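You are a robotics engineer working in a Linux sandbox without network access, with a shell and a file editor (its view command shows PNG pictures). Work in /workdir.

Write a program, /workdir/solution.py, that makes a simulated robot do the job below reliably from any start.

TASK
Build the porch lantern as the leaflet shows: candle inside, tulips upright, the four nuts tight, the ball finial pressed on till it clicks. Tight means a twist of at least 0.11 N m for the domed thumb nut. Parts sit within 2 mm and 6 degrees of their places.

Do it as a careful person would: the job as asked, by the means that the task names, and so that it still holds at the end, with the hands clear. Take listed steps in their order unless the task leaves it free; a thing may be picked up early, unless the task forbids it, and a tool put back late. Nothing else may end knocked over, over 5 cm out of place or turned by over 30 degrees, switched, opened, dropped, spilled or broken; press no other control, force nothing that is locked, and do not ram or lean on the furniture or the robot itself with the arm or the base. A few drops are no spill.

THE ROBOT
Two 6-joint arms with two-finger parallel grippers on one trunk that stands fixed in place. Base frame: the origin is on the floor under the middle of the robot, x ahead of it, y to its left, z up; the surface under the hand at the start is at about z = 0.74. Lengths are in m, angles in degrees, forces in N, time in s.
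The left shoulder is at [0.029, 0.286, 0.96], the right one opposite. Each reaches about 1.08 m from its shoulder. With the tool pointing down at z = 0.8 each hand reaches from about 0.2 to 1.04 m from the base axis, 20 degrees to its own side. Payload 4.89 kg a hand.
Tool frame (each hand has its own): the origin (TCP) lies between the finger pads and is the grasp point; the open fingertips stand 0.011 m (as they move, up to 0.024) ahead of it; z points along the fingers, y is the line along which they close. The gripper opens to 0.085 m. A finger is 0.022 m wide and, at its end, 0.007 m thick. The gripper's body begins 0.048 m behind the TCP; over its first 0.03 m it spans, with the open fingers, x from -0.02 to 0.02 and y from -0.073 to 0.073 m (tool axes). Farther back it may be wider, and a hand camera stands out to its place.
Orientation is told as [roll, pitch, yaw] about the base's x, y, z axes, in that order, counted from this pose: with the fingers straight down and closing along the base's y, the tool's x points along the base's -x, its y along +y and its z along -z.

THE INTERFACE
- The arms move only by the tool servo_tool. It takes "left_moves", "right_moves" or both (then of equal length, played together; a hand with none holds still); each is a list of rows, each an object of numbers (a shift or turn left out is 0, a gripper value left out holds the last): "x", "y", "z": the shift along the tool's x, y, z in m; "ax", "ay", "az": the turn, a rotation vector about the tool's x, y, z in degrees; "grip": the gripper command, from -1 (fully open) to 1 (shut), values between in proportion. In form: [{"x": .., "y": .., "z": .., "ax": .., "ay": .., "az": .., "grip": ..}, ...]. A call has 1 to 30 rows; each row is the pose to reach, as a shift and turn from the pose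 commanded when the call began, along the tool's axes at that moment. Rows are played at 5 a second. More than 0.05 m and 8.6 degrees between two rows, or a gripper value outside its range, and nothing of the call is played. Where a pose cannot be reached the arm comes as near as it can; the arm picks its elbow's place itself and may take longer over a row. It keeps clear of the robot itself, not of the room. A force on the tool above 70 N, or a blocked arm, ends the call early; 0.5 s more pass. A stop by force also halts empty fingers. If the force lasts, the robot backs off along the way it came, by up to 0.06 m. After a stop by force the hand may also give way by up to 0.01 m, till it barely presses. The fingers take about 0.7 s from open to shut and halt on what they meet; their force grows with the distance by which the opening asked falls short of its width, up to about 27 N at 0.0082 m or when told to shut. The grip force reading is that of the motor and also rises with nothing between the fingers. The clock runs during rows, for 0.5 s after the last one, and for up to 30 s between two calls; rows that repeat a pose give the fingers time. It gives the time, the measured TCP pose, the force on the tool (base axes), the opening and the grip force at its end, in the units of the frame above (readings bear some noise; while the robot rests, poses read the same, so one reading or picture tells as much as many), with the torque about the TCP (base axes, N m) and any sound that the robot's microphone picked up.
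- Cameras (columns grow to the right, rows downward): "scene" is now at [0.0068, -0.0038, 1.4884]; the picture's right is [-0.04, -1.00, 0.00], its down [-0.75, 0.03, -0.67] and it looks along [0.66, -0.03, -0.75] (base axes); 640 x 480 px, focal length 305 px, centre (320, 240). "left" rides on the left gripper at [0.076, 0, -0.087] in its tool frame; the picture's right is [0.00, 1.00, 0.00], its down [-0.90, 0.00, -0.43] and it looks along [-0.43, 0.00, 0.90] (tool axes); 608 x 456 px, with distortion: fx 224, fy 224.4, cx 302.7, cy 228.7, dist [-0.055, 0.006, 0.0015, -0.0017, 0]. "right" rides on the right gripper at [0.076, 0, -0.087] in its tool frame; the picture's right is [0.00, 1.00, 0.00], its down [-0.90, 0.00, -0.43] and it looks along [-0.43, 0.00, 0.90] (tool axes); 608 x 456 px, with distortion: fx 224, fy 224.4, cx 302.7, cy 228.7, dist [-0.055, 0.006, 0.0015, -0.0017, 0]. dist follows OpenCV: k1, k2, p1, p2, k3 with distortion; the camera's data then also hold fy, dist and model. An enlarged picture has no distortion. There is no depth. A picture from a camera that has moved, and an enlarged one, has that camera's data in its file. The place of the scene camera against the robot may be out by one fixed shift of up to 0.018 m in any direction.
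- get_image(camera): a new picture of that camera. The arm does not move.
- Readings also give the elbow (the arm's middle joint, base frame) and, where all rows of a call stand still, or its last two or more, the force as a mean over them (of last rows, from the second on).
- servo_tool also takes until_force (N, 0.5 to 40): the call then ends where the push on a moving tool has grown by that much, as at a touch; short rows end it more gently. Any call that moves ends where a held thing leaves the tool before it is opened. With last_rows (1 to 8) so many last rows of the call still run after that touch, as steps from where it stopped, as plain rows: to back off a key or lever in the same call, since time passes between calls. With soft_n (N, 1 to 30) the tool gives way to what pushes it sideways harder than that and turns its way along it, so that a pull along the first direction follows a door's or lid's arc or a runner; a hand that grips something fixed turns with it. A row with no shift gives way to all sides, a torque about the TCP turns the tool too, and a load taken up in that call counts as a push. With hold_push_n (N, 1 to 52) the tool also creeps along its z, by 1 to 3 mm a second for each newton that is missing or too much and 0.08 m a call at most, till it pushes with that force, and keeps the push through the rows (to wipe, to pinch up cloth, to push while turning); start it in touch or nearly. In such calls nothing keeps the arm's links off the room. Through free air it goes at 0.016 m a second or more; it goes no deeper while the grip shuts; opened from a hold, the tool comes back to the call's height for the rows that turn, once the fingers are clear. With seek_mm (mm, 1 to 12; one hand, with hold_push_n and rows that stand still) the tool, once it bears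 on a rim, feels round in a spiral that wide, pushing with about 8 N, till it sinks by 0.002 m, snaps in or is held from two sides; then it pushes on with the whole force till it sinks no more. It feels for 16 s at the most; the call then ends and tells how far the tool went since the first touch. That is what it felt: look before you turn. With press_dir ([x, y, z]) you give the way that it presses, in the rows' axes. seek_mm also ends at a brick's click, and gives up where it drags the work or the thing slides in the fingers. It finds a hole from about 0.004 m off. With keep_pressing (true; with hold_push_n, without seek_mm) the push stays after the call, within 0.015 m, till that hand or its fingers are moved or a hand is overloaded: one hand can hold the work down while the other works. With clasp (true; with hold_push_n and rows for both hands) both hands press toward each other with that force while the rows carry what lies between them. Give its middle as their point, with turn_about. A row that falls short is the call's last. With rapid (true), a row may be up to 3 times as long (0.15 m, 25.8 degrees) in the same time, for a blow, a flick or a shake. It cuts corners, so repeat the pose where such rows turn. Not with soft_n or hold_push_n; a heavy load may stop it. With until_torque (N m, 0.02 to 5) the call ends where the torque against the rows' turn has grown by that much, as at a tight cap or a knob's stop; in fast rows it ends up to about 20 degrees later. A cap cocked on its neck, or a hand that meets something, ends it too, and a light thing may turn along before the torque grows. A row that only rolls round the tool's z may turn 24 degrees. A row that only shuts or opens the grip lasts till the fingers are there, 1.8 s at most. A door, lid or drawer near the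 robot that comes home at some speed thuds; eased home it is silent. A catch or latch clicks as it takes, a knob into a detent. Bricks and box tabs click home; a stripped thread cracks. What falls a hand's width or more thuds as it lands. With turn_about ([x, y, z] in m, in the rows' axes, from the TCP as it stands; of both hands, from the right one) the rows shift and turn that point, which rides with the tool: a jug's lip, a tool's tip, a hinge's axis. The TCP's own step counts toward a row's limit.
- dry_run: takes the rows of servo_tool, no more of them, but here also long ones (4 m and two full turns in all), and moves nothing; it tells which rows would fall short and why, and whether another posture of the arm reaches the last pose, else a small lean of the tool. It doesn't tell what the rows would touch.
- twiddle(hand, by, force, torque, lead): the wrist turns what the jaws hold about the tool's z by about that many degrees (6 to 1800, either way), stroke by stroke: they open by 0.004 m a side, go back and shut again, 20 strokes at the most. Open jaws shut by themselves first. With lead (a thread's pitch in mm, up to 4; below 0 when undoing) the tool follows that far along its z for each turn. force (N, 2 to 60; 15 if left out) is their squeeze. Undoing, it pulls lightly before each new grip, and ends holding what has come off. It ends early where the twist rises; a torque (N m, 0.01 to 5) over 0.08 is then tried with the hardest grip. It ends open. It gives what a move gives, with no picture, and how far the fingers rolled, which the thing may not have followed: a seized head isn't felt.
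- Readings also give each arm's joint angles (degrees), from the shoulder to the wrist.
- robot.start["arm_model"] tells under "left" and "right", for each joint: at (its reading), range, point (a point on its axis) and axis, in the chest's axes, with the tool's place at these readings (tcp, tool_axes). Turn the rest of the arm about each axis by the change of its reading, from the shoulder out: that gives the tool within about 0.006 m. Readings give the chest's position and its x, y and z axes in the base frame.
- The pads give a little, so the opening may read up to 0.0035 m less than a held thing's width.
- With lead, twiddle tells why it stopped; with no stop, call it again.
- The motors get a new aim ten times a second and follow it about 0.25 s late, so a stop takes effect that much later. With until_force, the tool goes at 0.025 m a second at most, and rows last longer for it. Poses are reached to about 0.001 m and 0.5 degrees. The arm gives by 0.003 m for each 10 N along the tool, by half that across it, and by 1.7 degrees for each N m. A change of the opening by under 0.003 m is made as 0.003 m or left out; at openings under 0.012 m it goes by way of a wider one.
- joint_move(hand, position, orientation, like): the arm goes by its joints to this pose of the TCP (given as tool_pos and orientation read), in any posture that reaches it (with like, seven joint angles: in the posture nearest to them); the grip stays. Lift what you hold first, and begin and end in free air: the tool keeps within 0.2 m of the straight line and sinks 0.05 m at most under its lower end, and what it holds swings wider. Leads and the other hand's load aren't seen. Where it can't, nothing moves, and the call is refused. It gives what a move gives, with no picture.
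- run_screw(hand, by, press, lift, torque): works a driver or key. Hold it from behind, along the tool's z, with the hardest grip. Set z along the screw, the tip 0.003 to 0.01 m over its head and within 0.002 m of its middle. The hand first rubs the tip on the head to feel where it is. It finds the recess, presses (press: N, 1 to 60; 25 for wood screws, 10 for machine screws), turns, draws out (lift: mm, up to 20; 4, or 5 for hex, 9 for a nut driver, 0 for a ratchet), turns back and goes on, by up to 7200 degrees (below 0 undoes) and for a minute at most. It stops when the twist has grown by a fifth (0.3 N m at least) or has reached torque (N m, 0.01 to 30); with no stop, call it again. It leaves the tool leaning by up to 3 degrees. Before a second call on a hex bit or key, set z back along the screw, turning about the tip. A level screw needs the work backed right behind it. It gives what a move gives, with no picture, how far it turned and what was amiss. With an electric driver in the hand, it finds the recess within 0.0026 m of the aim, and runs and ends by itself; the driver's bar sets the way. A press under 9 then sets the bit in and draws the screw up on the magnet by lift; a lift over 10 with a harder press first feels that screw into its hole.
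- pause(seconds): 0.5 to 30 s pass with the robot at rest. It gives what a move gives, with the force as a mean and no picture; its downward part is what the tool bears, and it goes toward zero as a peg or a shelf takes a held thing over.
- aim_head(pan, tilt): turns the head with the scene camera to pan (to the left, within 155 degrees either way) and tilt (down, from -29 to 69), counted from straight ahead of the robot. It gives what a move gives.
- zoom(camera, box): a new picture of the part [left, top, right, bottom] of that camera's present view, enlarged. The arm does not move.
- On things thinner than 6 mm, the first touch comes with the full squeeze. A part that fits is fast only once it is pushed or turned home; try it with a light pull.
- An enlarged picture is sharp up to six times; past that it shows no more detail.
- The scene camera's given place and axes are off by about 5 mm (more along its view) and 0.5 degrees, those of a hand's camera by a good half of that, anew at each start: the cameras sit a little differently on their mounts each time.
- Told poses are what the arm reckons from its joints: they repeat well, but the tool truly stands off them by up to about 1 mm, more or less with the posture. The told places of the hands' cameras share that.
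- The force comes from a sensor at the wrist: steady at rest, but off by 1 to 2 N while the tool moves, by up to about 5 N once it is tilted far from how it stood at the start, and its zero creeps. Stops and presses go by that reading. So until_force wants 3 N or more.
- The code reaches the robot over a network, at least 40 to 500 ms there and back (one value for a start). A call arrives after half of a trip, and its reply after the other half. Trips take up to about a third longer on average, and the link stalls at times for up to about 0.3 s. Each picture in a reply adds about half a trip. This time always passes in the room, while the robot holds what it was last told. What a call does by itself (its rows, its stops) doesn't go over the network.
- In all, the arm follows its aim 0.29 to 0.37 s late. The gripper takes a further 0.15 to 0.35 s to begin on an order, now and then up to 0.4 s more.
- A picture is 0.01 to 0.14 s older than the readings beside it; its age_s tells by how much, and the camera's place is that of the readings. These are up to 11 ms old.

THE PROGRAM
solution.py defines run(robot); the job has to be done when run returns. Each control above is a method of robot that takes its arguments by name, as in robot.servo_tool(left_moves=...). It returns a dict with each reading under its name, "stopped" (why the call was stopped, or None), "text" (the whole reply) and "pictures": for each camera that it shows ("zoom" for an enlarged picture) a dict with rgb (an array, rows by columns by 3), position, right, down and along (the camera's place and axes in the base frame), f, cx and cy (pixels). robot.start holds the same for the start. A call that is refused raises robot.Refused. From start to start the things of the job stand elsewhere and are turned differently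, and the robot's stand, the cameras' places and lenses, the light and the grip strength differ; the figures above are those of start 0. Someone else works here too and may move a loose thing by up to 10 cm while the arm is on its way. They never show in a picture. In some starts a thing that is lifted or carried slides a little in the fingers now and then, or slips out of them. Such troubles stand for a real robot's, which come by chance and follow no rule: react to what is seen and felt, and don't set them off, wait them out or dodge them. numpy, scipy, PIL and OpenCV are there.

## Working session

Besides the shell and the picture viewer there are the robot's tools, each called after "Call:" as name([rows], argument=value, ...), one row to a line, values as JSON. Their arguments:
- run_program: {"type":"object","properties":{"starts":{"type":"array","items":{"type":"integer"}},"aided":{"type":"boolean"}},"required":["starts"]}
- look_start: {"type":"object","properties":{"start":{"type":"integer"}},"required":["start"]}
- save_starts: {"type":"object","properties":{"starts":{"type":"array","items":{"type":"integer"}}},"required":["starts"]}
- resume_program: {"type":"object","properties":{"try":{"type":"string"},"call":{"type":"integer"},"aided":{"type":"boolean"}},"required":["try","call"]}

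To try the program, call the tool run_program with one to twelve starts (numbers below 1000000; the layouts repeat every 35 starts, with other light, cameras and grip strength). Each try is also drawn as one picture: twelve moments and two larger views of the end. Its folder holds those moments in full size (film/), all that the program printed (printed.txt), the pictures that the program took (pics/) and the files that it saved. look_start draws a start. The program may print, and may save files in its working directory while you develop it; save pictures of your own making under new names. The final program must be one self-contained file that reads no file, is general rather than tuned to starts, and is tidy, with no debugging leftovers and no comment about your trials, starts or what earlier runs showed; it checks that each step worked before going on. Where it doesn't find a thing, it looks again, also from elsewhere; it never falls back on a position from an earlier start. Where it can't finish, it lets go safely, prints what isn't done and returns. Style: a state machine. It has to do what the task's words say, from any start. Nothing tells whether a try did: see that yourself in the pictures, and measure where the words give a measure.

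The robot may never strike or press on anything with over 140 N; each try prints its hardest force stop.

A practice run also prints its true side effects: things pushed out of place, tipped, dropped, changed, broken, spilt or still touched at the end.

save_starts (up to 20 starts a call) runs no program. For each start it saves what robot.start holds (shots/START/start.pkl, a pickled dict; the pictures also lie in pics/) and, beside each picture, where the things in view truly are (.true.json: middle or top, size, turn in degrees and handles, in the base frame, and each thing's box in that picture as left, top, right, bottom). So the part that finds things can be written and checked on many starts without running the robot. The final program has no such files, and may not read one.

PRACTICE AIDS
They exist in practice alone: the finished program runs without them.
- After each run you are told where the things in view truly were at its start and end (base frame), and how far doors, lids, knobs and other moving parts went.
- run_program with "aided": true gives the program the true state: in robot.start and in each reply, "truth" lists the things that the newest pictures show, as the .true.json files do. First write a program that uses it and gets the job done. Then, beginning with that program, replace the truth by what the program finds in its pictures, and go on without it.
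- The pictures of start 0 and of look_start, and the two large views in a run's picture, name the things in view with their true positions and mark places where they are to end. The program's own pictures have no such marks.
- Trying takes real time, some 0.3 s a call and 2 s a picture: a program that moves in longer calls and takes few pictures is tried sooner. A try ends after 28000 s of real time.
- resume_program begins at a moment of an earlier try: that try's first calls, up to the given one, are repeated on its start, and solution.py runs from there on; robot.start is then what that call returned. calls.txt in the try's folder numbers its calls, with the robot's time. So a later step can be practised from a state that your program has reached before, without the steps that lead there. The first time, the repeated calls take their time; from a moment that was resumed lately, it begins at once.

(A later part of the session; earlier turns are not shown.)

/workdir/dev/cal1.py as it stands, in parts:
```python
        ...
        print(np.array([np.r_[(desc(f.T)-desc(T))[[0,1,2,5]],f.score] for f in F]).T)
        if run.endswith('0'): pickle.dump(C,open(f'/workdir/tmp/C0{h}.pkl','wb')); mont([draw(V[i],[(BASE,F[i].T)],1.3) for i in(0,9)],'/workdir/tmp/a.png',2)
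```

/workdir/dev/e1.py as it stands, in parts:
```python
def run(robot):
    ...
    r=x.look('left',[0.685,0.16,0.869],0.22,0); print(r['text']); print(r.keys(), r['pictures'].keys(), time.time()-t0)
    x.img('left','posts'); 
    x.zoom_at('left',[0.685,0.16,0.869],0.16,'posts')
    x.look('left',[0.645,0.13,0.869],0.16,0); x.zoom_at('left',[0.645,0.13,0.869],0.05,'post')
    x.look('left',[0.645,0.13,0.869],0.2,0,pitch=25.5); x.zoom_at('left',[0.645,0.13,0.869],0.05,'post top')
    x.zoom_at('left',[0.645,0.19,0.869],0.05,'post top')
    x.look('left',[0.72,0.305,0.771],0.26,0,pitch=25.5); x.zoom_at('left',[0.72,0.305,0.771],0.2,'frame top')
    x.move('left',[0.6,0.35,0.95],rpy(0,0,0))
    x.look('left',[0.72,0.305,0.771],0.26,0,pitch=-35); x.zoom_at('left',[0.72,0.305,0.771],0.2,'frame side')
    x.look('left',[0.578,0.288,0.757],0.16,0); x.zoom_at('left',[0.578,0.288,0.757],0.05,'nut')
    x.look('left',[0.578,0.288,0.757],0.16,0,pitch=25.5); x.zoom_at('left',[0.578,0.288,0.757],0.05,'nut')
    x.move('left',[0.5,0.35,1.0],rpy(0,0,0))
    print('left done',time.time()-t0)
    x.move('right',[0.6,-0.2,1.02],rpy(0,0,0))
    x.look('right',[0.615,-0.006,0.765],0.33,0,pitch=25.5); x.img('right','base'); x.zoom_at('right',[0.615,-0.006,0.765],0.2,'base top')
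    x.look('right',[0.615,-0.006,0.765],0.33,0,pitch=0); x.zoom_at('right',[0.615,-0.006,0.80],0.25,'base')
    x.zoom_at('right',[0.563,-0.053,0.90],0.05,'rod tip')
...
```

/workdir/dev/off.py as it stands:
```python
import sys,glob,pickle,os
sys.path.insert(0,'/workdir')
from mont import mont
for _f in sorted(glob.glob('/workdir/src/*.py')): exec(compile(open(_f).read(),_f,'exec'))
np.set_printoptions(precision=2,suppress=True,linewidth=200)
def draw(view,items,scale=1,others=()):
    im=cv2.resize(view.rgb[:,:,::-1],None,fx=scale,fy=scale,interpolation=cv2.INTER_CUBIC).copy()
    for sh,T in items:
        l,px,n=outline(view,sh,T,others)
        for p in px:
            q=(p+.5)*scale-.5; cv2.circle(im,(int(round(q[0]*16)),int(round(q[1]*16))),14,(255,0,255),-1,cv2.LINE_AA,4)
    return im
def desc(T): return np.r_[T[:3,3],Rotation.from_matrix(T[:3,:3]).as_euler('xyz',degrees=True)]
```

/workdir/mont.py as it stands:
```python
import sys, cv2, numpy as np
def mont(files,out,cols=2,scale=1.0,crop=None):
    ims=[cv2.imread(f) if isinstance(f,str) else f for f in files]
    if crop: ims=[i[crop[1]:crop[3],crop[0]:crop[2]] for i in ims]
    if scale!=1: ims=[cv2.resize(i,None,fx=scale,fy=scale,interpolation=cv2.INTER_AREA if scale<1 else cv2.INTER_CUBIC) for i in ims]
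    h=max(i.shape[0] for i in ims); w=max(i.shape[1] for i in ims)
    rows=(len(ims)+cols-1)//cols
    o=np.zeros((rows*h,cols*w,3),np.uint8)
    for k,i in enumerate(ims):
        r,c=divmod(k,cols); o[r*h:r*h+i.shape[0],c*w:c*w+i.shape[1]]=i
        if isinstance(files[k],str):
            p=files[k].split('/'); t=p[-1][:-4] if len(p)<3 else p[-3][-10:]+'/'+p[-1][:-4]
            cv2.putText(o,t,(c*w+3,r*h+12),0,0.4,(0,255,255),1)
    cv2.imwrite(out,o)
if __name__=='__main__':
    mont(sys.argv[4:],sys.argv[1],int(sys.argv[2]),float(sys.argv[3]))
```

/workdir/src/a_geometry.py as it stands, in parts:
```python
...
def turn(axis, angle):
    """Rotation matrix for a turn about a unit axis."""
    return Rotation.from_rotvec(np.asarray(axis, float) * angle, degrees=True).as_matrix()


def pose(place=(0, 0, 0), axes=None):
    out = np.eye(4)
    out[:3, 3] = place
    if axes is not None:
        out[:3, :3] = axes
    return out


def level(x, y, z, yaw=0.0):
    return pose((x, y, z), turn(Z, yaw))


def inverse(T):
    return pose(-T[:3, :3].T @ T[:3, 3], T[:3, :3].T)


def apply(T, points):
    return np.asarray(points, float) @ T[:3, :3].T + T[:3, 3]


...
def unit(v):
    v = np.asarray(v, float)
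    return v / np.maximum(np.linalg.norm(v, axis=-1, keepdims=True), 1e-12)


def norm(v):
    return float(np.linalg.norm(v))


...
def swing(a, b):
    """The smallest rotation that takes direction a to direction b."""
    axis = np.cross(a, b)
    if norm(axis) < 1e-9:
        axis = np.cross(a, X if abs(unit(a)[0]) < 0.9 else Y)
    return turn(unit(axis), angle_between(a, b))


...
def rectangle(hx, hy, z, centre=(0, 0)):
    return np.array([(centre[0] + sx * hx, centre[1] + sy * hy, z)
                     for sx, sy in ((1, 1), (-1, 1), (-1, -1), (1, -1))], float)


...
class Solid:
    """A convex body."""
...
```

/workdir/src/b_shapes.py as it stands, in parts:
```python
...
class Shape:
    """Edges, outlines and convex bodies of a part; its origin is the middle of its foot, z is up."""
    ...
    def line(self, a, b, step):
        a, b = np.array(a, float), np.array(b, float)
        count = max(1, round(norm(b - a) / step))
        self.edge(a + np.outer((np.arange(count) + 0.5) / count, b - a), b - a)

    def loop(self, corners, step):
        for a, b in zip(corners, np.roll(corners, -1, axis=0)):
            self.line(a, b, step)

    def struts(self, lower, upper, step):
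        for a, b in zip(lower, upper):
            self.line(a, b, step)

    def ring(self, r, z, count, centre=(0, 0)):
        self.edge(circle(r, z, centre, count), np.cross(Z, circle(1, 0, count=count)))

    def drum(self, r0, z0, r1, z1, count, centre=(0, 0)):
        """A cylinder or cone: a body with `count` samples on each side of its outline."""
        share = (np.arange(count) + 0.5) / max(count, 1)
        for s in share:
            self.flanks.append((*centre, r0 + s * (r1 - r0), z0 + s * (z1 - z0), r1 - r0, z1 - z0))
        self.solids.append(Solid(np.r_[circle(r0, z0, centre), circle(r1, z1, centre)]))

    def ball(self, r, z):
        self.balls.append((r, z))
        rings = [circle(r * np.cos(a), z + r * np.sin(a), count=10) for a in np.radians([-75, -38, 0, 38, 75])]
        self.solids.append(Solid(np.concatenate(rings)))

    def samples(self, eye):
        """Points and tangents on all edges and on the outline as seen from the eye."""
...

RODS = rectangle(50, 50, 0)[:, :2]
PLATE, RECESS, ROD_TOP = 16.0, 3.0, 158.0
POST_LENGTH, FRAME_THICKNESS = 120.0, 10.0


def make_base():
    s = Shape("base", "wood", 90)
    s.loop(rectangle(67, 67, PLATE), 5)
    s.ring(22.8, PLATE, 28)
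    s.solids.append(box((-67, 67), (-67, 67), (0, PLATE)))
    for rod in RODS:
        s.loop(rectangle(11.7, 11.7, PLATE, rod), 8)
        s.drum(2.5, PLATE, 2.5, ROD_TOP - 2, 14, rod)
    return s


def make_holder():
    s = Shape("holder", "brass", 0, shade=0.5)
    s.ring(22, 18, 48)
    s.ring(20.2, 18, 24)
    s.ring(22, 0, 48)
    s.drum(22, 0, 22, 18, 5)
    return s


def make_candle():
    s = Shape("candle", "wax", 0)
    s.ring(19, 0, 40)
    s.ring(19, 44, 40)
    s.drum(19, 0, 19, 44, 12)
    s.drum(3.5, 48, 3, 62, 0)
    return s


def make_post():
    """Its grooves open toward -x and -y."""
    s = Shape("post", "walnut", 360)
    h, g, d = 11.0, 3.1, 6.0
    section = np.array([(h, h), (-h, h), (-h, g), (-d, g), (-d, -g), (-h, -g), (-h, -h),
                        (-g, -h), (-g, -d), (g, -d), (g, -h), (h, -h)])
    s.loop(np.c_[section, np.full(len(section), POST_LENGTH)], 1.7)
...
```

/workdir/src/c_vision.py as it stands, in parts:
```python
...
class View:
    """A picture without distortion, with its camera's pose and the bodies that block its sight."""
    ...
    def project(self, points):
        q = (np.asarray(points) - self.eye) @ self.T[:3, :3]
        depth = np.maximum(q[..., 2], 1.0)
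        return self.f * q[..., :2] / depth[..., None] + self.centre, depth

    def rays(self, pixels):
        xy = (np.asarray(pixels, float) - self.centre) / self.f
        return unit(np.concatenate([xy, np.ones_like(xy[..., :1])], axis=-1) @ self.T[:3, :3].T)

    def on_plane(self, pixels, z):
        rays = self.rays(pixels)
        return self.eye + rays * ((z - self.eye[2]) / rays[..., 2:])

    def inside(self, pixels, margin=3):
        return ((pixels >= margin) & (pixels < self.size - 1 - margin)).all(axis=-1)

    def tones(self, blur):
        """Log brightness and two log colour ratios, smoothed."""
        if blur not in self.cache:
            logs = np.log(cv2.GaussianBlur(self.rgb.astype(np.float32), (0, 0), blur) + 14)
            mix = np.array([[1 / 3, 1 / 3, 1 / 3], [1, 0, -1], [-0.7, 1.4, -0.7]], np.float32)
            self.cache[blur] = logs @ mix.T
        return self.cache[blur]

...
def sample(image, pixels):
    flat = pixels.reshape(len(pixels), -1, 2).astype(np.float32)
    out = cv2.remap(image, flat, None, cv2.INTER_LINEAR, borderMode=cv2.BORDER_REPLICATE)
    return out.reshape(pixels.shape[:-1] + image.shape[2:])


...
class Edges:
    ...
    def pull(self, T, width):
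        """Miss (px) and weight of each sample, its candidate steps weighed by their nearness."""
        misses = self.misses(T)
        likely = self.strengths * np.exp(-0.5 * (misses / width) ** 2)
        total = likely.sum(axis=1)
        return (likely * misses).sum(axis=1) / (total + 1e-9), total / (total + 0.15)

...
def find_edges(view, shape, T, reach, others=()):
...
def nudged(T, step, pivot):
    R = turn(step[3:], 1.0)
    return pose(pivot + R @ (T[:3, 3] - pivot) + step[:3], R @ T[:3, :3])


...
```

View /workdir/tmp/a.png

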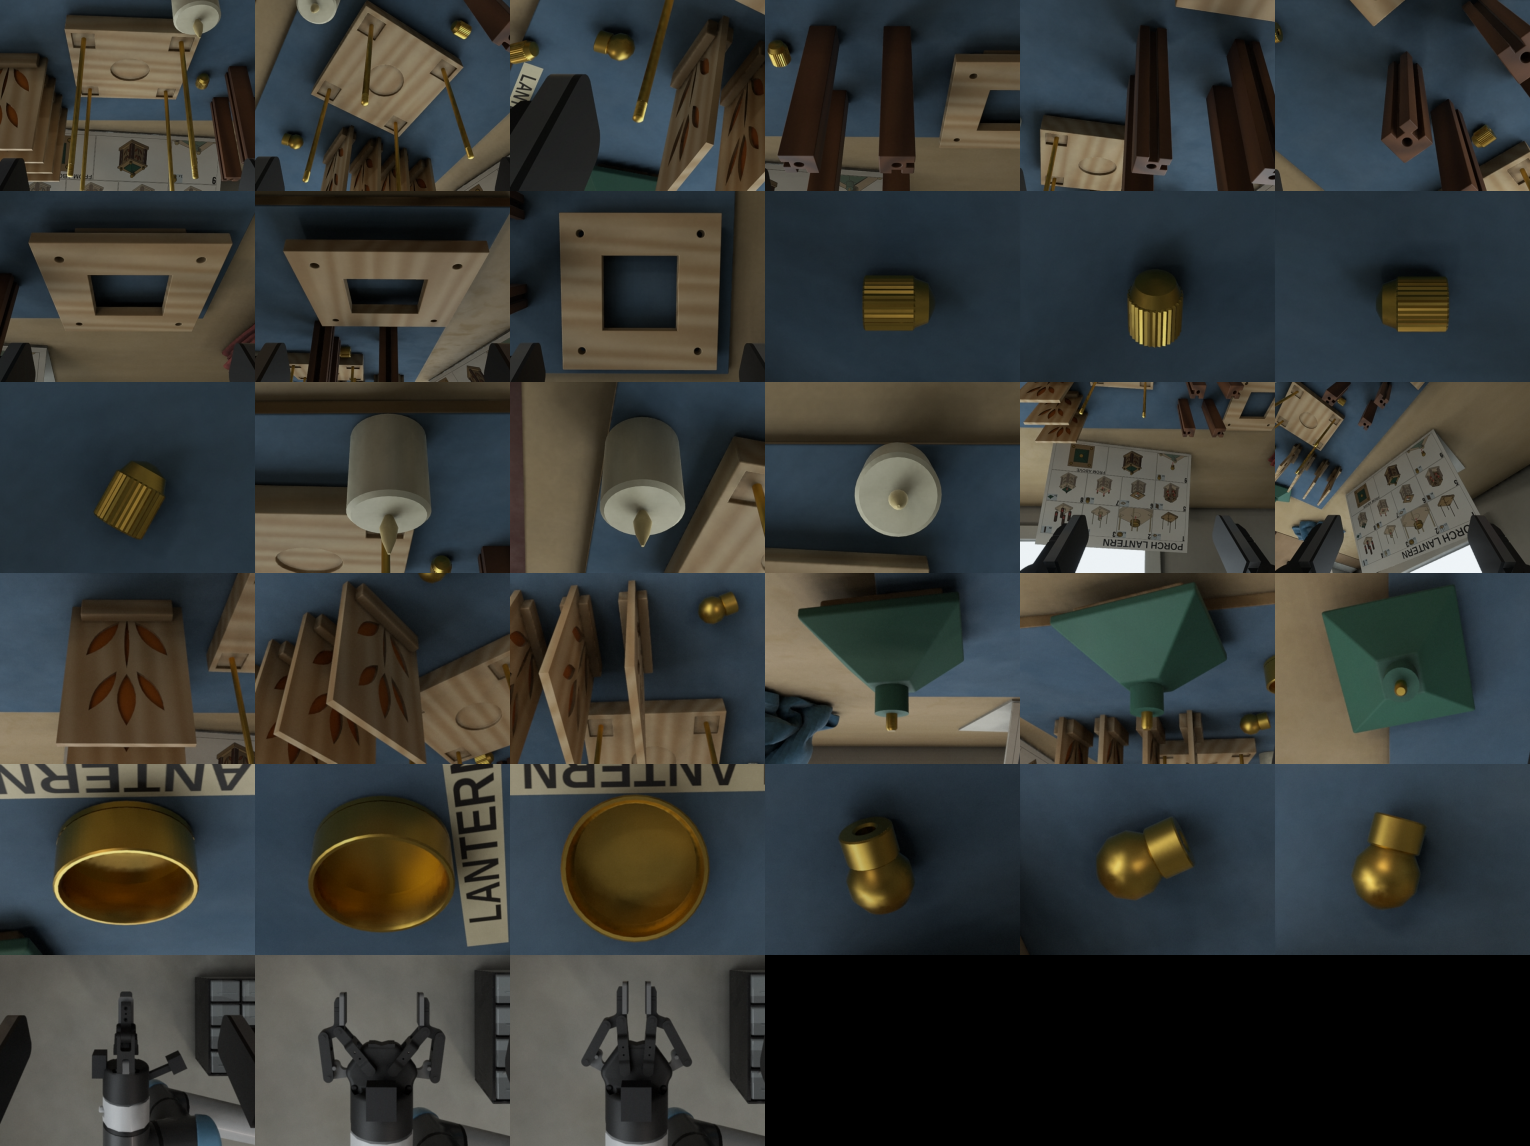

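```bash
cd /workdir/dev; cat > dims.py <<'E'
from off import *
from scipy.optimize import least_squares
S=pickle.load(open('/workdir/runs/006_start0/shots.pkl','rb'))+[s for s in pickle.load(open('/workdir/runs/005_start0/shots.pkl','rb')) if s['cam']=='left' and s['tag']=='tilt']
C={h:pickle.load(open(f'/workdir/tmp/C0{h}.pkl','rb')) for h in('left','right')}
def views(*tags): return [View(s['pic'],C[s['cam']]) for s in S if s['tag'] in tags]
def refine(V,build,d,T,slack,reach=4):
    keys=list(d); d=dict(d)
    T=fit(V,build(**d),T,slack,reach).T
    for it,w in enumerate((1.5,1.,.7,.5,.4,.3,.25,.25)):
        sh=build(**d); obs=[]
        for v in V:
            e=find_edges(v,sh,T,w*2.5)
            allp=sh.samples(apply(inverse(T),v.eye))[0]
            idx=np.array([np.argmin(np.linalg.norm(allp-p,axis=1)) for p in e.local])
            miss,wt=e.pull(T,max(1,w*e.scale))
            obs.append((v,idx,e.normals,np.sum(v.project(apply(T,e.local))[0]*e.normals,1)+miss,np.sqrt(wt)/e.scale))
        x0=np.array([d[k] for k in keys])
        def res(x):
            s=build(**dict(zip(keys,x[6:]))); TT=nudged(T,x[:6],T[:3,3]); out=[x[:6]/np.array(slack)*.2,(x[6:]-x0)*.05]
            for v,idx,n,goal,wt in obs:
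                P=s.samples(apply(inverse(T),v.eye))[0][idx]
                out.append(wt*(goal-np.sum(v.project(apply(TT,P))[0]*n,1)))
            return np.concatenate(out)
        r=least_squares(res,np.r_[np.zeros(6),x0],max_nfev=3,diff_step=None)
        d=dict(zip(keys,r.x[6:])); T=nudged(T,r.x[:6],T[:3,3])
    f=fit(V,build(**d),T,slack,1)
    print(build.__name__,{k:round(float(v),2) for k,v in d.items()},desc(T),round(f.score,2))
    return [draw(v,[(build(**d),T)]) for v in V[:3]]
def LP(s,c,n):
    for a,b in zip(c,np.roll(c,-1,0)): s.line(a,b,norm(b-a)/n)
def ST(s,l,u,n):
    for a,b in zip(l,u): s.line(a,b,norm(b-a)/n)
def base(h,t,rc,sq,rod,rr,top):
    s=Shape('',"",90); LP(s,rectangle(h,h,0),25); LP(s,rectangle(h,h,t),25); s.ring(rc,t,30); s.solids.append(box((-h,h),(-h,h),(0,t)))
    for c in RODS/50*rod: LP(s,rectangle(sq,sq,t,c),4); s.drum(rr,t,rr,150,14,c); s.ring(1.5,top,8,c)
    return s
def post(h,L,g,d,r):
    s=Shape('','',0)
    sec=np.array([(h, h), (-h, h), (-h, g), (-d, g), (-d, -g), (-h, -g), (-h, -h),(-g, -h), (-g, -d), (g, -d), (g, -h), (h, -h)])
    LP(s,np.c_[sec,np.full(12,L)],4); LP(s,np.c_[sec,np.zeros(12)],4); s.ring(r,L,16); ST(s,rectangle(h,h,0),rectangle(h,h,L),15); s.solids.append(box((-h,h),(-h,h),(0,L))); return s
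def frame(h,i,t,rod,r):
    s=Shape('','',0)
    for z in(0,t):
        for k in(h,i): LP(s,rectangle(k,k,z),20)
    for c in RODS/50*rod: s.ring(r,t,12,c)
    for side in((i,h),(-h,-i)): s.solids+=[box(side,(-h,h),(0,t)),box((-h,h),side,(0,t))]
    return s
def nut(r,k,r1,r2,H):
    s=Shape('','',0,.25); s.ring(r,0,32); s.ring(r,k,32); s.ring(r2,H,32); s.drum(r,0,r,k,12); s.drum(r1,k,r2,H,6); return s
def candle(r,k,r2,H):
    s=Shape('','',0); s.ring(r,0,40); s.ring(r,k,40); s.ring(r2,H,40); s.drum(r,0,r,k,12); s.drum(r,k,r2,H,0); return s
def panel(w,t,H):
    s=Shape('','',0); LP(s,rectangle(w,t,H),12); LP(s,rectangle(w,t,0),12); ST(s,rectangle(w,t,0),rectangle(w,t,H),15); s.solids.append(box((-w,w),(-t,t),(0,H))); return s
def roof(h,z0,z1,k,z2,r,z3,rp,z4,sp):
    s=Shape('','',0); LP(s,rectangle(h,h,z0),20); LP(s,rectangle(h,h,z1),20); ST(s,rectangle(h,h,z1),rectangle(k,k,z2),10); LP(s,rectangle(k,k,z2),6)
    s.ring(r,z3,30); s.ring(r,z2,30); s.drum(r,z2,r,z3,8); s.drum(rp,z3,rp,z4-1,6); s.ring(1.8,z4,10); LP(s,rectangle(sp,sp,0),12)
    s.solids.append(Solid(np.r_[rectangle(h,h,z0),rectangle(h,h,z1),rectangle(k,k,z2)])); s.solids.append(box((-sp,sp),(-sp,sp),(0,z0))); return s
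def holder(r,ri,H,r0):
    s=Shape('','',0,.5); s.ring(r,H,48); s.ring(ri,H,48); s.ring(r0,0,48); s.drum(r,2,r,H,8); s.drum(r0,0,r,2,0); return s
def finial(r,k,R,zc):
    s=Shape('','',0,.25); s.ring(r,0,32); s.ring(r,k,32); s.drum(r,0,r,k,8); s.ball(R,zc); return s
lv=(5,5,8,.1,.1,3); ims=[]
ims+=refine(views('base','tilt'),base,dict(h=67,t=21,rc=22.8,sq=11.7,rod=50,rr=2.5,top=158),level(616,-6,750,87),lv)
ims+=refine(views('post'),post,dict(h=11,L=120,g=3.1,d=6,r=3.2),level(646,190,750,180),lv)
ims+=refine(views('frame'),frame,dict(h=67,i=32,t=10,rod=50,r=3.3),level(721,305,762,0),lv)
ims+=refine(views('nut'),nut,dict(r=7.9,k=16,r1=7.4,r2=5.4,H=21),level(579,288,757.5,151)@pose((0,0,0),turn(Y,90))@pose((0,0,-10.5)),(5,5,5,5,5,10))
mont(ims,'/workdir/tmp/a.png',3,.85); ims=[]
ims+=refine(views('candle'),candle,dict(r=19,k=42,r2=17,H=45),level(509,48,750),lv)
ims+=refine(views('panel'),panel,dict(w=43.5,t=2.5,H=116),level(619,-150,749,90),(5,5,5,2,2,3))
ims+=refine(views('roof'),roof,dict(h=39,z0=8,z1=12,k=10,z2=38,r=8,z3=52,rp=2.4,z4=63,sp=31),level(633,-362,749,102),lv)
ims+=refine(views('holder'),holder,dict(r=22,ri=20,H=18,r0=21.5),level(537,-294,749),lv)[:1]
V=views('finial'); 
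v=V[2]; a=v.on_plane([[330,130],[285,270]],757); print(a); ax=unit(a[1]-a[0]+[0,0,1.5])
ims+=refine(V,finial,dict(r=7,k=9,R=9,zc=16),pose(a[1]-16*ax,swing(Z,ax)),(5,5,5,10,10,10))[:2]
mont(ims,'/workdir/tmp/b.png',3,.85)
ims=[]
for s,(ax,rng) in zip([s for s in S if s['tag']=='hand'],(('x',0),('y',0),('y',0))):
    v=View(s['pic'],C['right']); g=np.mgrid[-280:40:.5,-130:130:.5]
    P=np.stack([450-g[1],200+0*g[0],1019.5-g[0]],-1)
    im=sample(v.rgb,v.project(P)[0])[:,:,::-1].astype(float); im=np.clip(im*2.2,0,255).astype(np.uint8).copy()
    for z in range(-280,40,20): cv2.line(im,(0,(z+280)*2),(520,(z+280)*2),(0,200,255),1); cv2.putText(im,str(z),(0,(z+280)*2-2),0,.35,(0,0,255))
    for z in range(-120,130,20): cv2.line(im,((z+130)*2,0),((z+130)*2,640),(0,200,255),1); cv2.putText(im,str(z),((z+130)*2+1,635),0,.3,(0,0,255))
    ims.append(im)
mont(ims,'/workdir/tmp/c.png',3)
E
python3 dims.py
```

```text
base {'h': 67.05, 't': 18.31, 'rc': 22.86, 'sq': 11.55, 'rod': 49.94, 'rr': 2.2, 'top': 155.45} [616.19  -6.05 753.03  -0.15  -0.02  87.19] 0.85
post {'h': 10.74, 'L': 119.1, 'g': 2.97, 'd': 5.97, 'r': 2.81} [645.88 190.04 750.85  -0.04   0.02 179.48] 0.87
frame {'h': 66.98, 'i': 31.94, 't': 9.65, 'rod': 50.04, 'r': 2.99} [721.   304.66 762.36   0.11  -0.02   0.03] 0.89
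nut {'r': 8.14, 'k': 14.51, 'r1': 7.26, 'r2': 5.89, 'H': 18.93} [587.89 282.83 757.67 -90.73  86.51  60.07] 0.82
candle {'r': 19.06, 'k': 41.75, 'r2': 17.08, 'H': 43.86} [508.56  48.03 751.66   0.1    0.11   3.53] 0.77
panel {'w': 43.49, 't': 2.7, 'H': 115.73} [ 619.02 -149.91  749.07   -0.03   -0.08   89.86] 0.75
roof {'h': 38.84, 'z0': 7.73, 'z1': 11.95, 'k': 10.83, 'z2': 39.0, 'r': 8.92, 'z3': 52.97, 'rp': 2.79, 'z4': 61.76, 'sp': 31.26} [ 632.45 -362.1   750.03    0.07   -0.17  101.97] 0.67
holder {'r': 21.75, 'ri': 20.35, 'H': 16.42, 'r0': 22.25} [ 536.47 -294.09  750.43    0.46   -0.27    1.71] 0.7
[[ 538.35 -169.6   757.  ]
 [ 557.65 -165.27  757.  ]]
finial {'r': 8.27, 'k': 9.72, 'R': 10.47, 'zc': 18.38} [ 540.41 -172.96  756.84  -53.3    75.51  -39.42] 0.83
```

View /workdir/tmp/b.png

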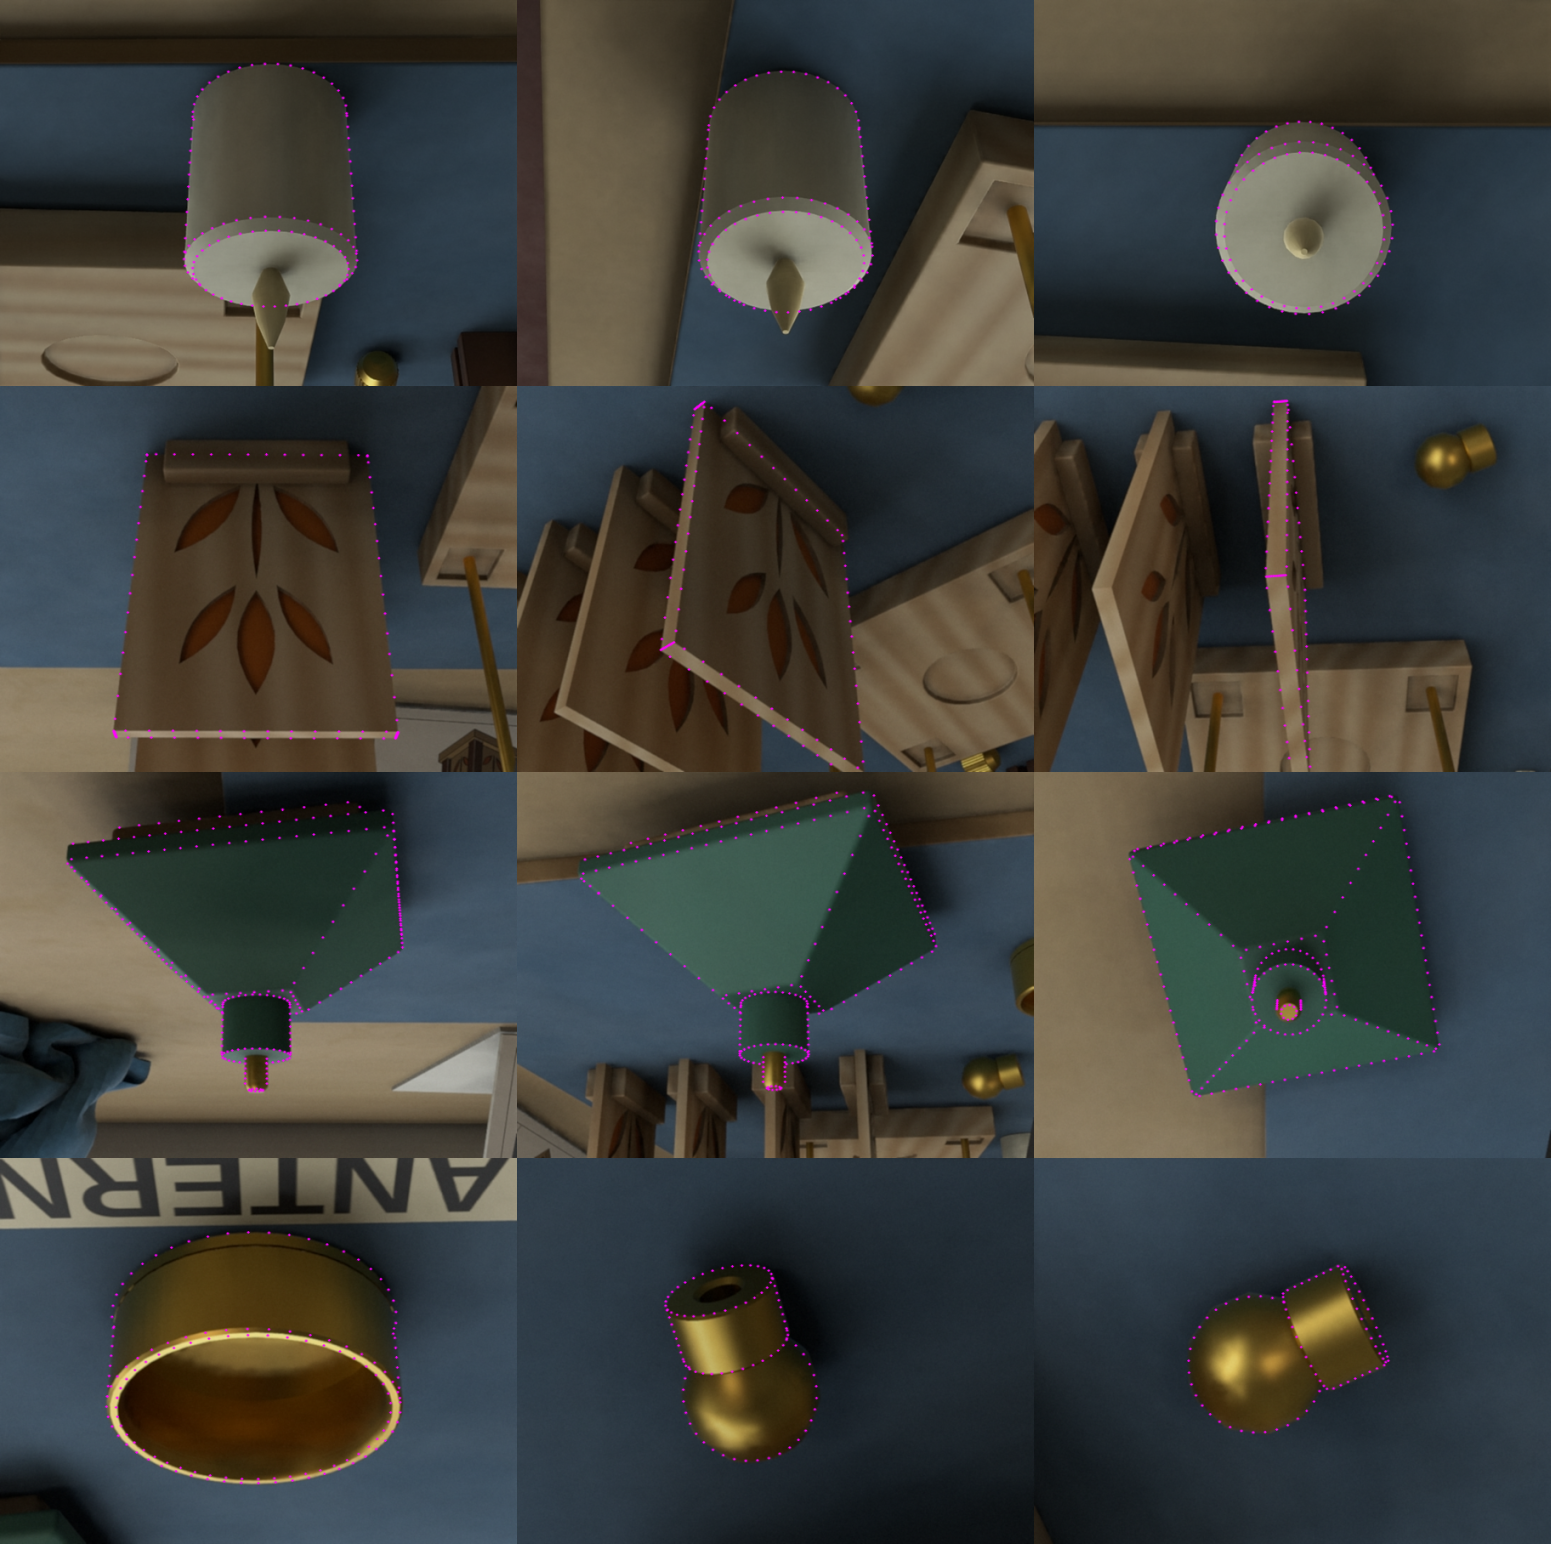

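View /workdir/tmp/c.png

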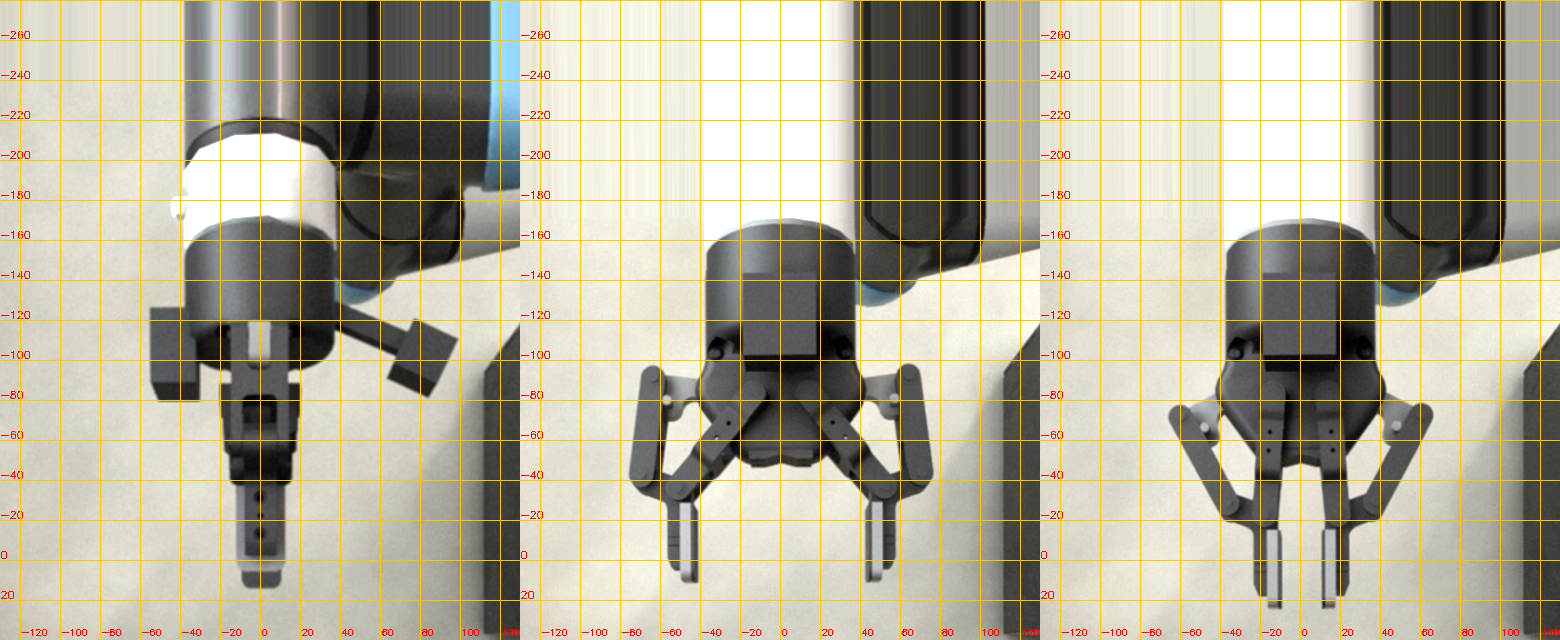

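```bash
cd /workdir
python3 - <<'E'
import re
p='src/b_shapes.py'; s=open(p).read()
i=s.index('RODS = ')
s=s[:i]+'''RODS = rectangle(50, 50, 0)[:, :2]
PLATE, RECESS, ROD_TOP = 21.2, 3.0, 158.0
POST_LENGTH, PANEL_HEIGHT, FRAME_THICKNESS = 120.0, 116.0, 10.0


def make_base():
    s = Shape("base", "wood", 90)
    s.loop(rectangle(67, 67, PLATE), 5)
    s.loop(rectangle(67, 67, 3), 10)
    s.ring(22.85, PLATE, 28)
    s.solids.append(box((-67, 67), (-67, 67), (0, PLATE)))
    for rod in RODS:
        s.loop(rectangle(11.55, 11.55, PLATE, rod), 8)
        s.drum(2.25, PLATE, 2.25, ROD_TOP - 12, 12, rod)
        s.drum(2.4, ROD_TOP - 12, 2.4, ROD_TOP - 1, 4, rod)
    return s


def make_holder():
    s = Shape("holder", "brass", 0, shade=0.5)
    s.ring(21.9, 17.7, 48)
    s.ring(20.3, 17.7, 24)
    s.ring(21.9, 0.7, 48)
    s.drum(21.9, 0, 21.9, 17.7, 5)
    return s


def make_candle():
    s = Shape("candle", "wax", 0)
    s.ring(19, 1, 40)
    s.ring(19, 43, 40)
    s.ring(17.1, 45, 24)
    s.drum(19, 1, 19, 43, 12)
    s.drum(19, 43, 17.1, 45, 0)
    s.drum(3.6, 45, 3, 63, 0)
    return s


def make_post():
    """Its grooves open toward -x and -y."""
    s = Shape("post", "walnut", 360)
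    h, g, d = 10.85, 3.0, 6.0
    section = np.array([(h, h), (-h, h), (-h, g), (-d, g), (-d, -g), (-h, -g), (-h, -h),
                        (-g, -h), (-g, -d), (g, -d), (g, -h), (h, -h)])
    s.loop(np.c_[section, np.full(len(section), POST_LENGTH)], 1.7)
    s.loop(np.c_[section, np.full(len(section), 0.4)], 2.7)
    s.ring(2.85, POST_LENGTH, 12)
    s.struts(rectangle(h, h, 0), rectangle(h, h, POST_LENGTH), 7)
    s.solids.append(box((-h, h), (-h, h), (0.4, POST_LENGTH)))
    return s


def make_panel():
    """Its faces look along y."""
    s = Shape("panel", "wood", 180)
    s.loop(rectangle(43.5, 2.6, PANEL_HEIGHT), 3)
    s.loop(rectangle(43.5, 2.6, 0), 6)
    s.struts(rectangle(43.5, 2.6, 0), rectangle(43.5, 2.6, PANEL_HEIGHT), 7)
    s.solids.append(box((-43.5, 43.5), (-2.6, 2.6), (0, PANEL_HEIGHT)))
    return s


def make_frame():
    s = Shape("frame", "wood", 90)
    s.loop(rectangle(67, 67, FRAME_THICKNESS), 5)
    s.loop(rectangle(32, 32, FRAME_THICKNESS), 5)
    s.loop(rectangle(67, 67, 0), 10)
    s.loop(rectangle(32, 32, 0), 10)
    for rod in RODS:
        s.ring(3.0, FRAME_THICKNESS, 10, rod)
    for side in ((32, 67), (-67, -32)):
        s.solids += [box(side, (-67, 67), (0, FRAME_THICKNESS)), box((-67, 67), side, (0, FRAME_THICKNESS))]
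    return s


def make_nut():
    s = Shape("nut", "brass", 0, shade=0.25)
    s.ring(8.1, 0, 32)
    s.ring(8.1, 14.5, 16)
    s.ring(5.9, 18.9, 28)
    s.drum(8.1, 0, 8.1, 14.5, 12)
    s.drum(7.3, 14.5, 5.9, 18.9, 4)
    return s


def make_roof():
    s = Shape("roof", "green", 90)
    s.loop(rectangle(38.9, 38.9, 8), 4)
    s.loop(rectangle(38.9, 38.9, 12.2), 4)
    s.struts(rectangle(38.9, 38.9, 12.2), rectangle(10.9, 10.9, 39.2), 6)
    s.ring(8.95, 53.2, 24)
    s.drum(8.95, 39.2, 8.95, 53.2, 5)
    s.drum(2.75, 53.2, 2.75, 62, 4)
    s.solids.append(Solid(np.r_[rectangle(38.9, 38.9, 8), rectangle(38.9, 38.9, 12.2), rectangle(10.9, 10.9, 39.2)]))
    s.solids.append(box((-31.3, 31.3), (-31.3, 31.3), (0, 8)))
    return s


def make_finial():
    s = Shape("finial", "brass", 0, shade=0.25)
    s.ring(8.2, 0, 32)
    s.ring(8.2, 9.7, 16)
    s.drum(8.2, 0, 8.2, 9.7, 8)
    s.ball(10.3, 18.4)
    return s


BASE, HOLDER, CANDLE, POST, PANEL = make_base(), make_holder(), make_candle(), make_post(), make_panel()
FRAME, NUT, ROOF, FINIAL = make_frame(), make_nut(), make_roof(), make_finial()

'''
open(p,'w').write(s)
E
cd dev; cat > col.py <<'E'
from off import *
import json
stats={}
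for s in range(25):
    st=pickle.load(open(f'/workdir/shots/{s}/start.pkl','rb'))
    T=json.load(open(f'/workdir/shots/{s}/pics/000_scene.true.json'))['things']
    fr=[t for t in T if 'frame' in t['name']][0]; F=level(*(np.array(fr['centre'])*1000),fr['yaw']+90)
    for cam in('scene','left','right'):
        pic=st['pictures'][cam]; v=View(pic)
        if 'dist' in pic:
            K=np.array([[pic['f'],0,pic['cx']],[0,pic['fy'],pic['cy']],[0,0,1]]); v.rgb=cv2.undistort(v.rgb,K,np.array(pic['dist']))
        def add(n,P):
            px=v.project(np.atleast_2d(P))[0]; px=px[v.inside(px)]
            if cam!='scene': px=px[px[:,1]<265]
            if len(px): stats.setdefault((n,cam=='scene'),[]).append(np.median(sample(v.tones(.6),px[:,None])[:,0],0))
        add('mat',apply(F,[[x,y,-17] for x in(-200,-170) for y in range(-600,0,30)]))
        add('table',apply(F,[[x,y,-25] for x in(-200,-100) for y in(130,150,-740,-760)]))
        add('frame',apply(F,[[x,y,5] for x in(-50,0,50) for y in(-50,50)]))
        for t in T:
            c=np.array(t['centre'])*1000; n=t['name'].split()[-1]
            if n in('post','candle','roof','nut','holder'): add(n,c+[[a,b,0] for a in(-2,2) for b in(-2,2)])
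for k in sorted(stats):
    a=np.array(stats[k]); print(k,len(a),*[np.percentile(a[:,i],[5,50,95]) for i in range(3)])
S=pickle.load(open('/workdir/runs/006_start0/shots.pkl','rb')); C=pickle.load(open('/workdir/tmp/C0left.pkl','rb'))
V=[View(s['pic'],C) for s in S if s['tag']=='leaflet']
mont([v.rgb[:,:,::-1] for v in V],'/workdir/tmp/a.png',2)
E
python3 col.py
```

```text
('candle', False) 20 [5.03 5.14 5.28] [0.08 0.15 0.25] [0.06 0.08 0.1 ]
('candle', True) 25 [4.62 5.01 5.21] [0.08 0.15 0.22] [0.06 0.08 0.1 ]
('frame', False) 30 [4.19 4.66 4.84] [0.33 0.39 0.54] [0.04 0.08 0.1 ]
('frame', True) 25 [4.39 4.55 4.75] [0.32 0.37 0.42] [0.05 0.07 0.09]
('holder', False) 31 [4.21 4.48 5.04] [0.64 0.96 1.15] [0.32 0.37 0.42]
('holder', True) 25 [4.15 4.87 5.15] [0.51 0.79 0.95] [0.17 0.34 0.38]
('mat', False) 32 [4.33 4.48 4.67] [-0.4  -0.34 -0.24] [0.03 0.05 0.06]
('mat', True) 25 [4.17 4.29 4.47] [-0.39 -0.33 -0.27] [0.04 0.05 0.07]
('nut', False) 76 [3.99 4.37 4.86] [0.42 0.77 0.93] [0.13 0.32 0.37]
('nut', True) 75 [3.7  4.07 4.54] [-0.35  0.33  0.71] [0.03 0.11 0.25]
('post', False) 103 [3.55 3.89 4.28] [0.32 0.47 0.62] [-0.08 -0.05 -0.02]
('post', True) 100 [3.36 3.61 3.99] [0.12 0.49 0.63] [-0.08 -0.05  0.  ]
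('roof', False) 27 [4.12 4.36 4.54] [-0.27 -0.2   0.08] [0.24 0.32 0.37]
('roof', True) 25 [3.89 4.21 4.54] [-0.27 -0.18 -0.07] [0.14 0.31 0.37]
('table', False) 42 [4.53 4.86 5.1 ] [0.29 0.35 0.46] [0.08 0.1  0.11]
('table', True) 25 [4.52 4.68 4.86] [0.29 0.35 0.39] [0.07 0.09 0.11]
```

View /workdir/tmp/a.png

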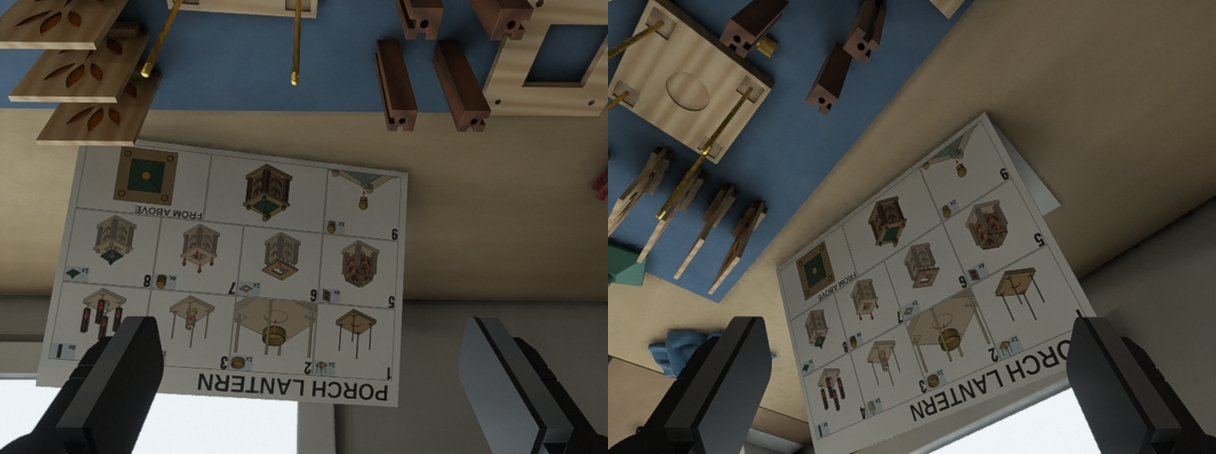

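```bash
cd /workdir/dev; cat > fx.py <<'E'
from off import *
import json
S=pickle.load(open('/workdir/runs/006_start0/shots.pkl','rb')); C={h:pickle.load(open(f'/workdir/tmp/C0{h}.pkl','rb')) for h in('left','right')}
V=[View(s['pic'],C['left']) for s in S if s['tag']=='leaflet']
def tri(*vp):
    A=np.zeros((3,3));b=np.zeros(3)
    for v,p in vp:
        d=v.rays(p); M=np.eye(3)-np.outer(d,d); A+=M;b+=M@v.eye
    return np.linalg.solve(A,b)
print('foot left',tri((V[0],(408,173)),(V[1],(987-608,112))), V[0].on_plane((408,173),742), 'foot right',V[1].on_plane((777-608,265),742),'back',V[1].on_plane((1061-608,207),742))
print('top right',tri((V[0],(36,386)),(V[1],(817-608,452))))
a=V[0].on_plane((408,173),742); b=V[1].on_plane((777-608,265),742); c=tri((V[0],(36,386)),(V[1],(817-608,452)))
print('width',norm(a-b),'slant',norm(c-b), 'yaw',np.degrees(np.arctan2(*(a-b)[[1,0]])))
ims=[]
for s in range(25):
    st=pickle.load(open(f'/workdir/shots/{s}/start.pkl','rb'))
    T=json.load(open(f'/workdir/shots/{s}/pics/000_scene.true.json'))['things']
    fr=[t for t in T if 'frame' in t['name']][0]; F=level(*(np.array(fr['centre'])*1000*[1,1,0]),fr['yaw']+90)
    v=View(st['pictures']['scene']); g=np.mgrid[400:-330:-2.,330:-960:-2.]
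    P=apply(F,np.stack([g[0],g[1],745+0*g[0]],-1)); ims.append(sample(v.rgb,v.project(P)[0])[:,:,::-1].astype(float))
m=np.clip(np.mean(ims,0)*1.7,0,255).astype(np.uint8); m=cv2.resize(m,None,fx=2,fy=2)
for x in range(-300,400,100): cv2.line(m,(0,400-x),(1290,400-x),(0,200,255),1); cv2.putText(m,str(x),(0,398-x),0,.4,(0,0,255))
for y in range(-900,400,100): cv2.line(m,(330-y,0),(330-y,730),(0,200,255),1); cv2.putText(m,str(y),(332-y,725),0,.4,(0,0,255))
cv2.imwrite('/workdir/tmp/a.png',m)
v=[View(s['pic'],C['right']) for s in S if s['tag']=='panel']
print('rack front bottom',v[0].on_plane([(193,63),(410,63)],749), 'top',[v[0].on_plane([(193,112),(410,112)],z) for z in (759,761,763,765)])
S4=pickle.load(open('/workdir/runs/004_start0/shots.pkl','rb'))
v=[View(s['pic'],C['right']) for s in S4 if s['tag']=='panels'][0]; print('rack',[v.on_plane([(233,147),(365,147),(233,191)],z) for z in(761,765)])
v=[View(s['pic'],C['left']) for s in S4 if s['tag']=='frame side'][0]; print('rest',v.on_plane([(186,73),(476,73)],750))
E
python3 fx.py
```

```text
foot left [902.05 189.64 745.68] [904.73 191.19 742.  ] foot right [ 837.17 -221.15  742.  ] back [1095.94  157.28  742.  ]
top right [ 975.7  -239.31 1003.02]
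width 417.8304068615342 slant 296.0631797895414 yaw 80.69446558121209
rack front bottom [[ 608.52 -185.66  749.  ]
 [ 608.29 -114.62  749.  ]] top [array([[ 621.17, -186.25,  759.  ],
       [ 620.93, -113.98,  759.  ]]), array([[ 618.94, -185.87,  761.  ],
       [ 618.7 , -114.35,  761.  ]]), array([[ 616.71, -185.5 ,  763.  ],
       [ 616.47, -114.71,  763.  ]]), array([[ 614.48, -185.12,  765.  ],
       [ 614.24, -115.08,  765.  ]])]
rack [array([[ 652.26, -185.84,  761.  ],
       [ 652.39, -115.31,  761.  ],
       [ 675.75, -185.89,  761.  ]]), array([[ 652.3 , -185.4 ,  765.  ],
       [ 652.43, -115.76,  765.  ],
       [ 675.5 , -185.45,  765.  ]])]
rest [[662.6  270.36 750.  ]
 [662.63 351.21 750.  ]]
```

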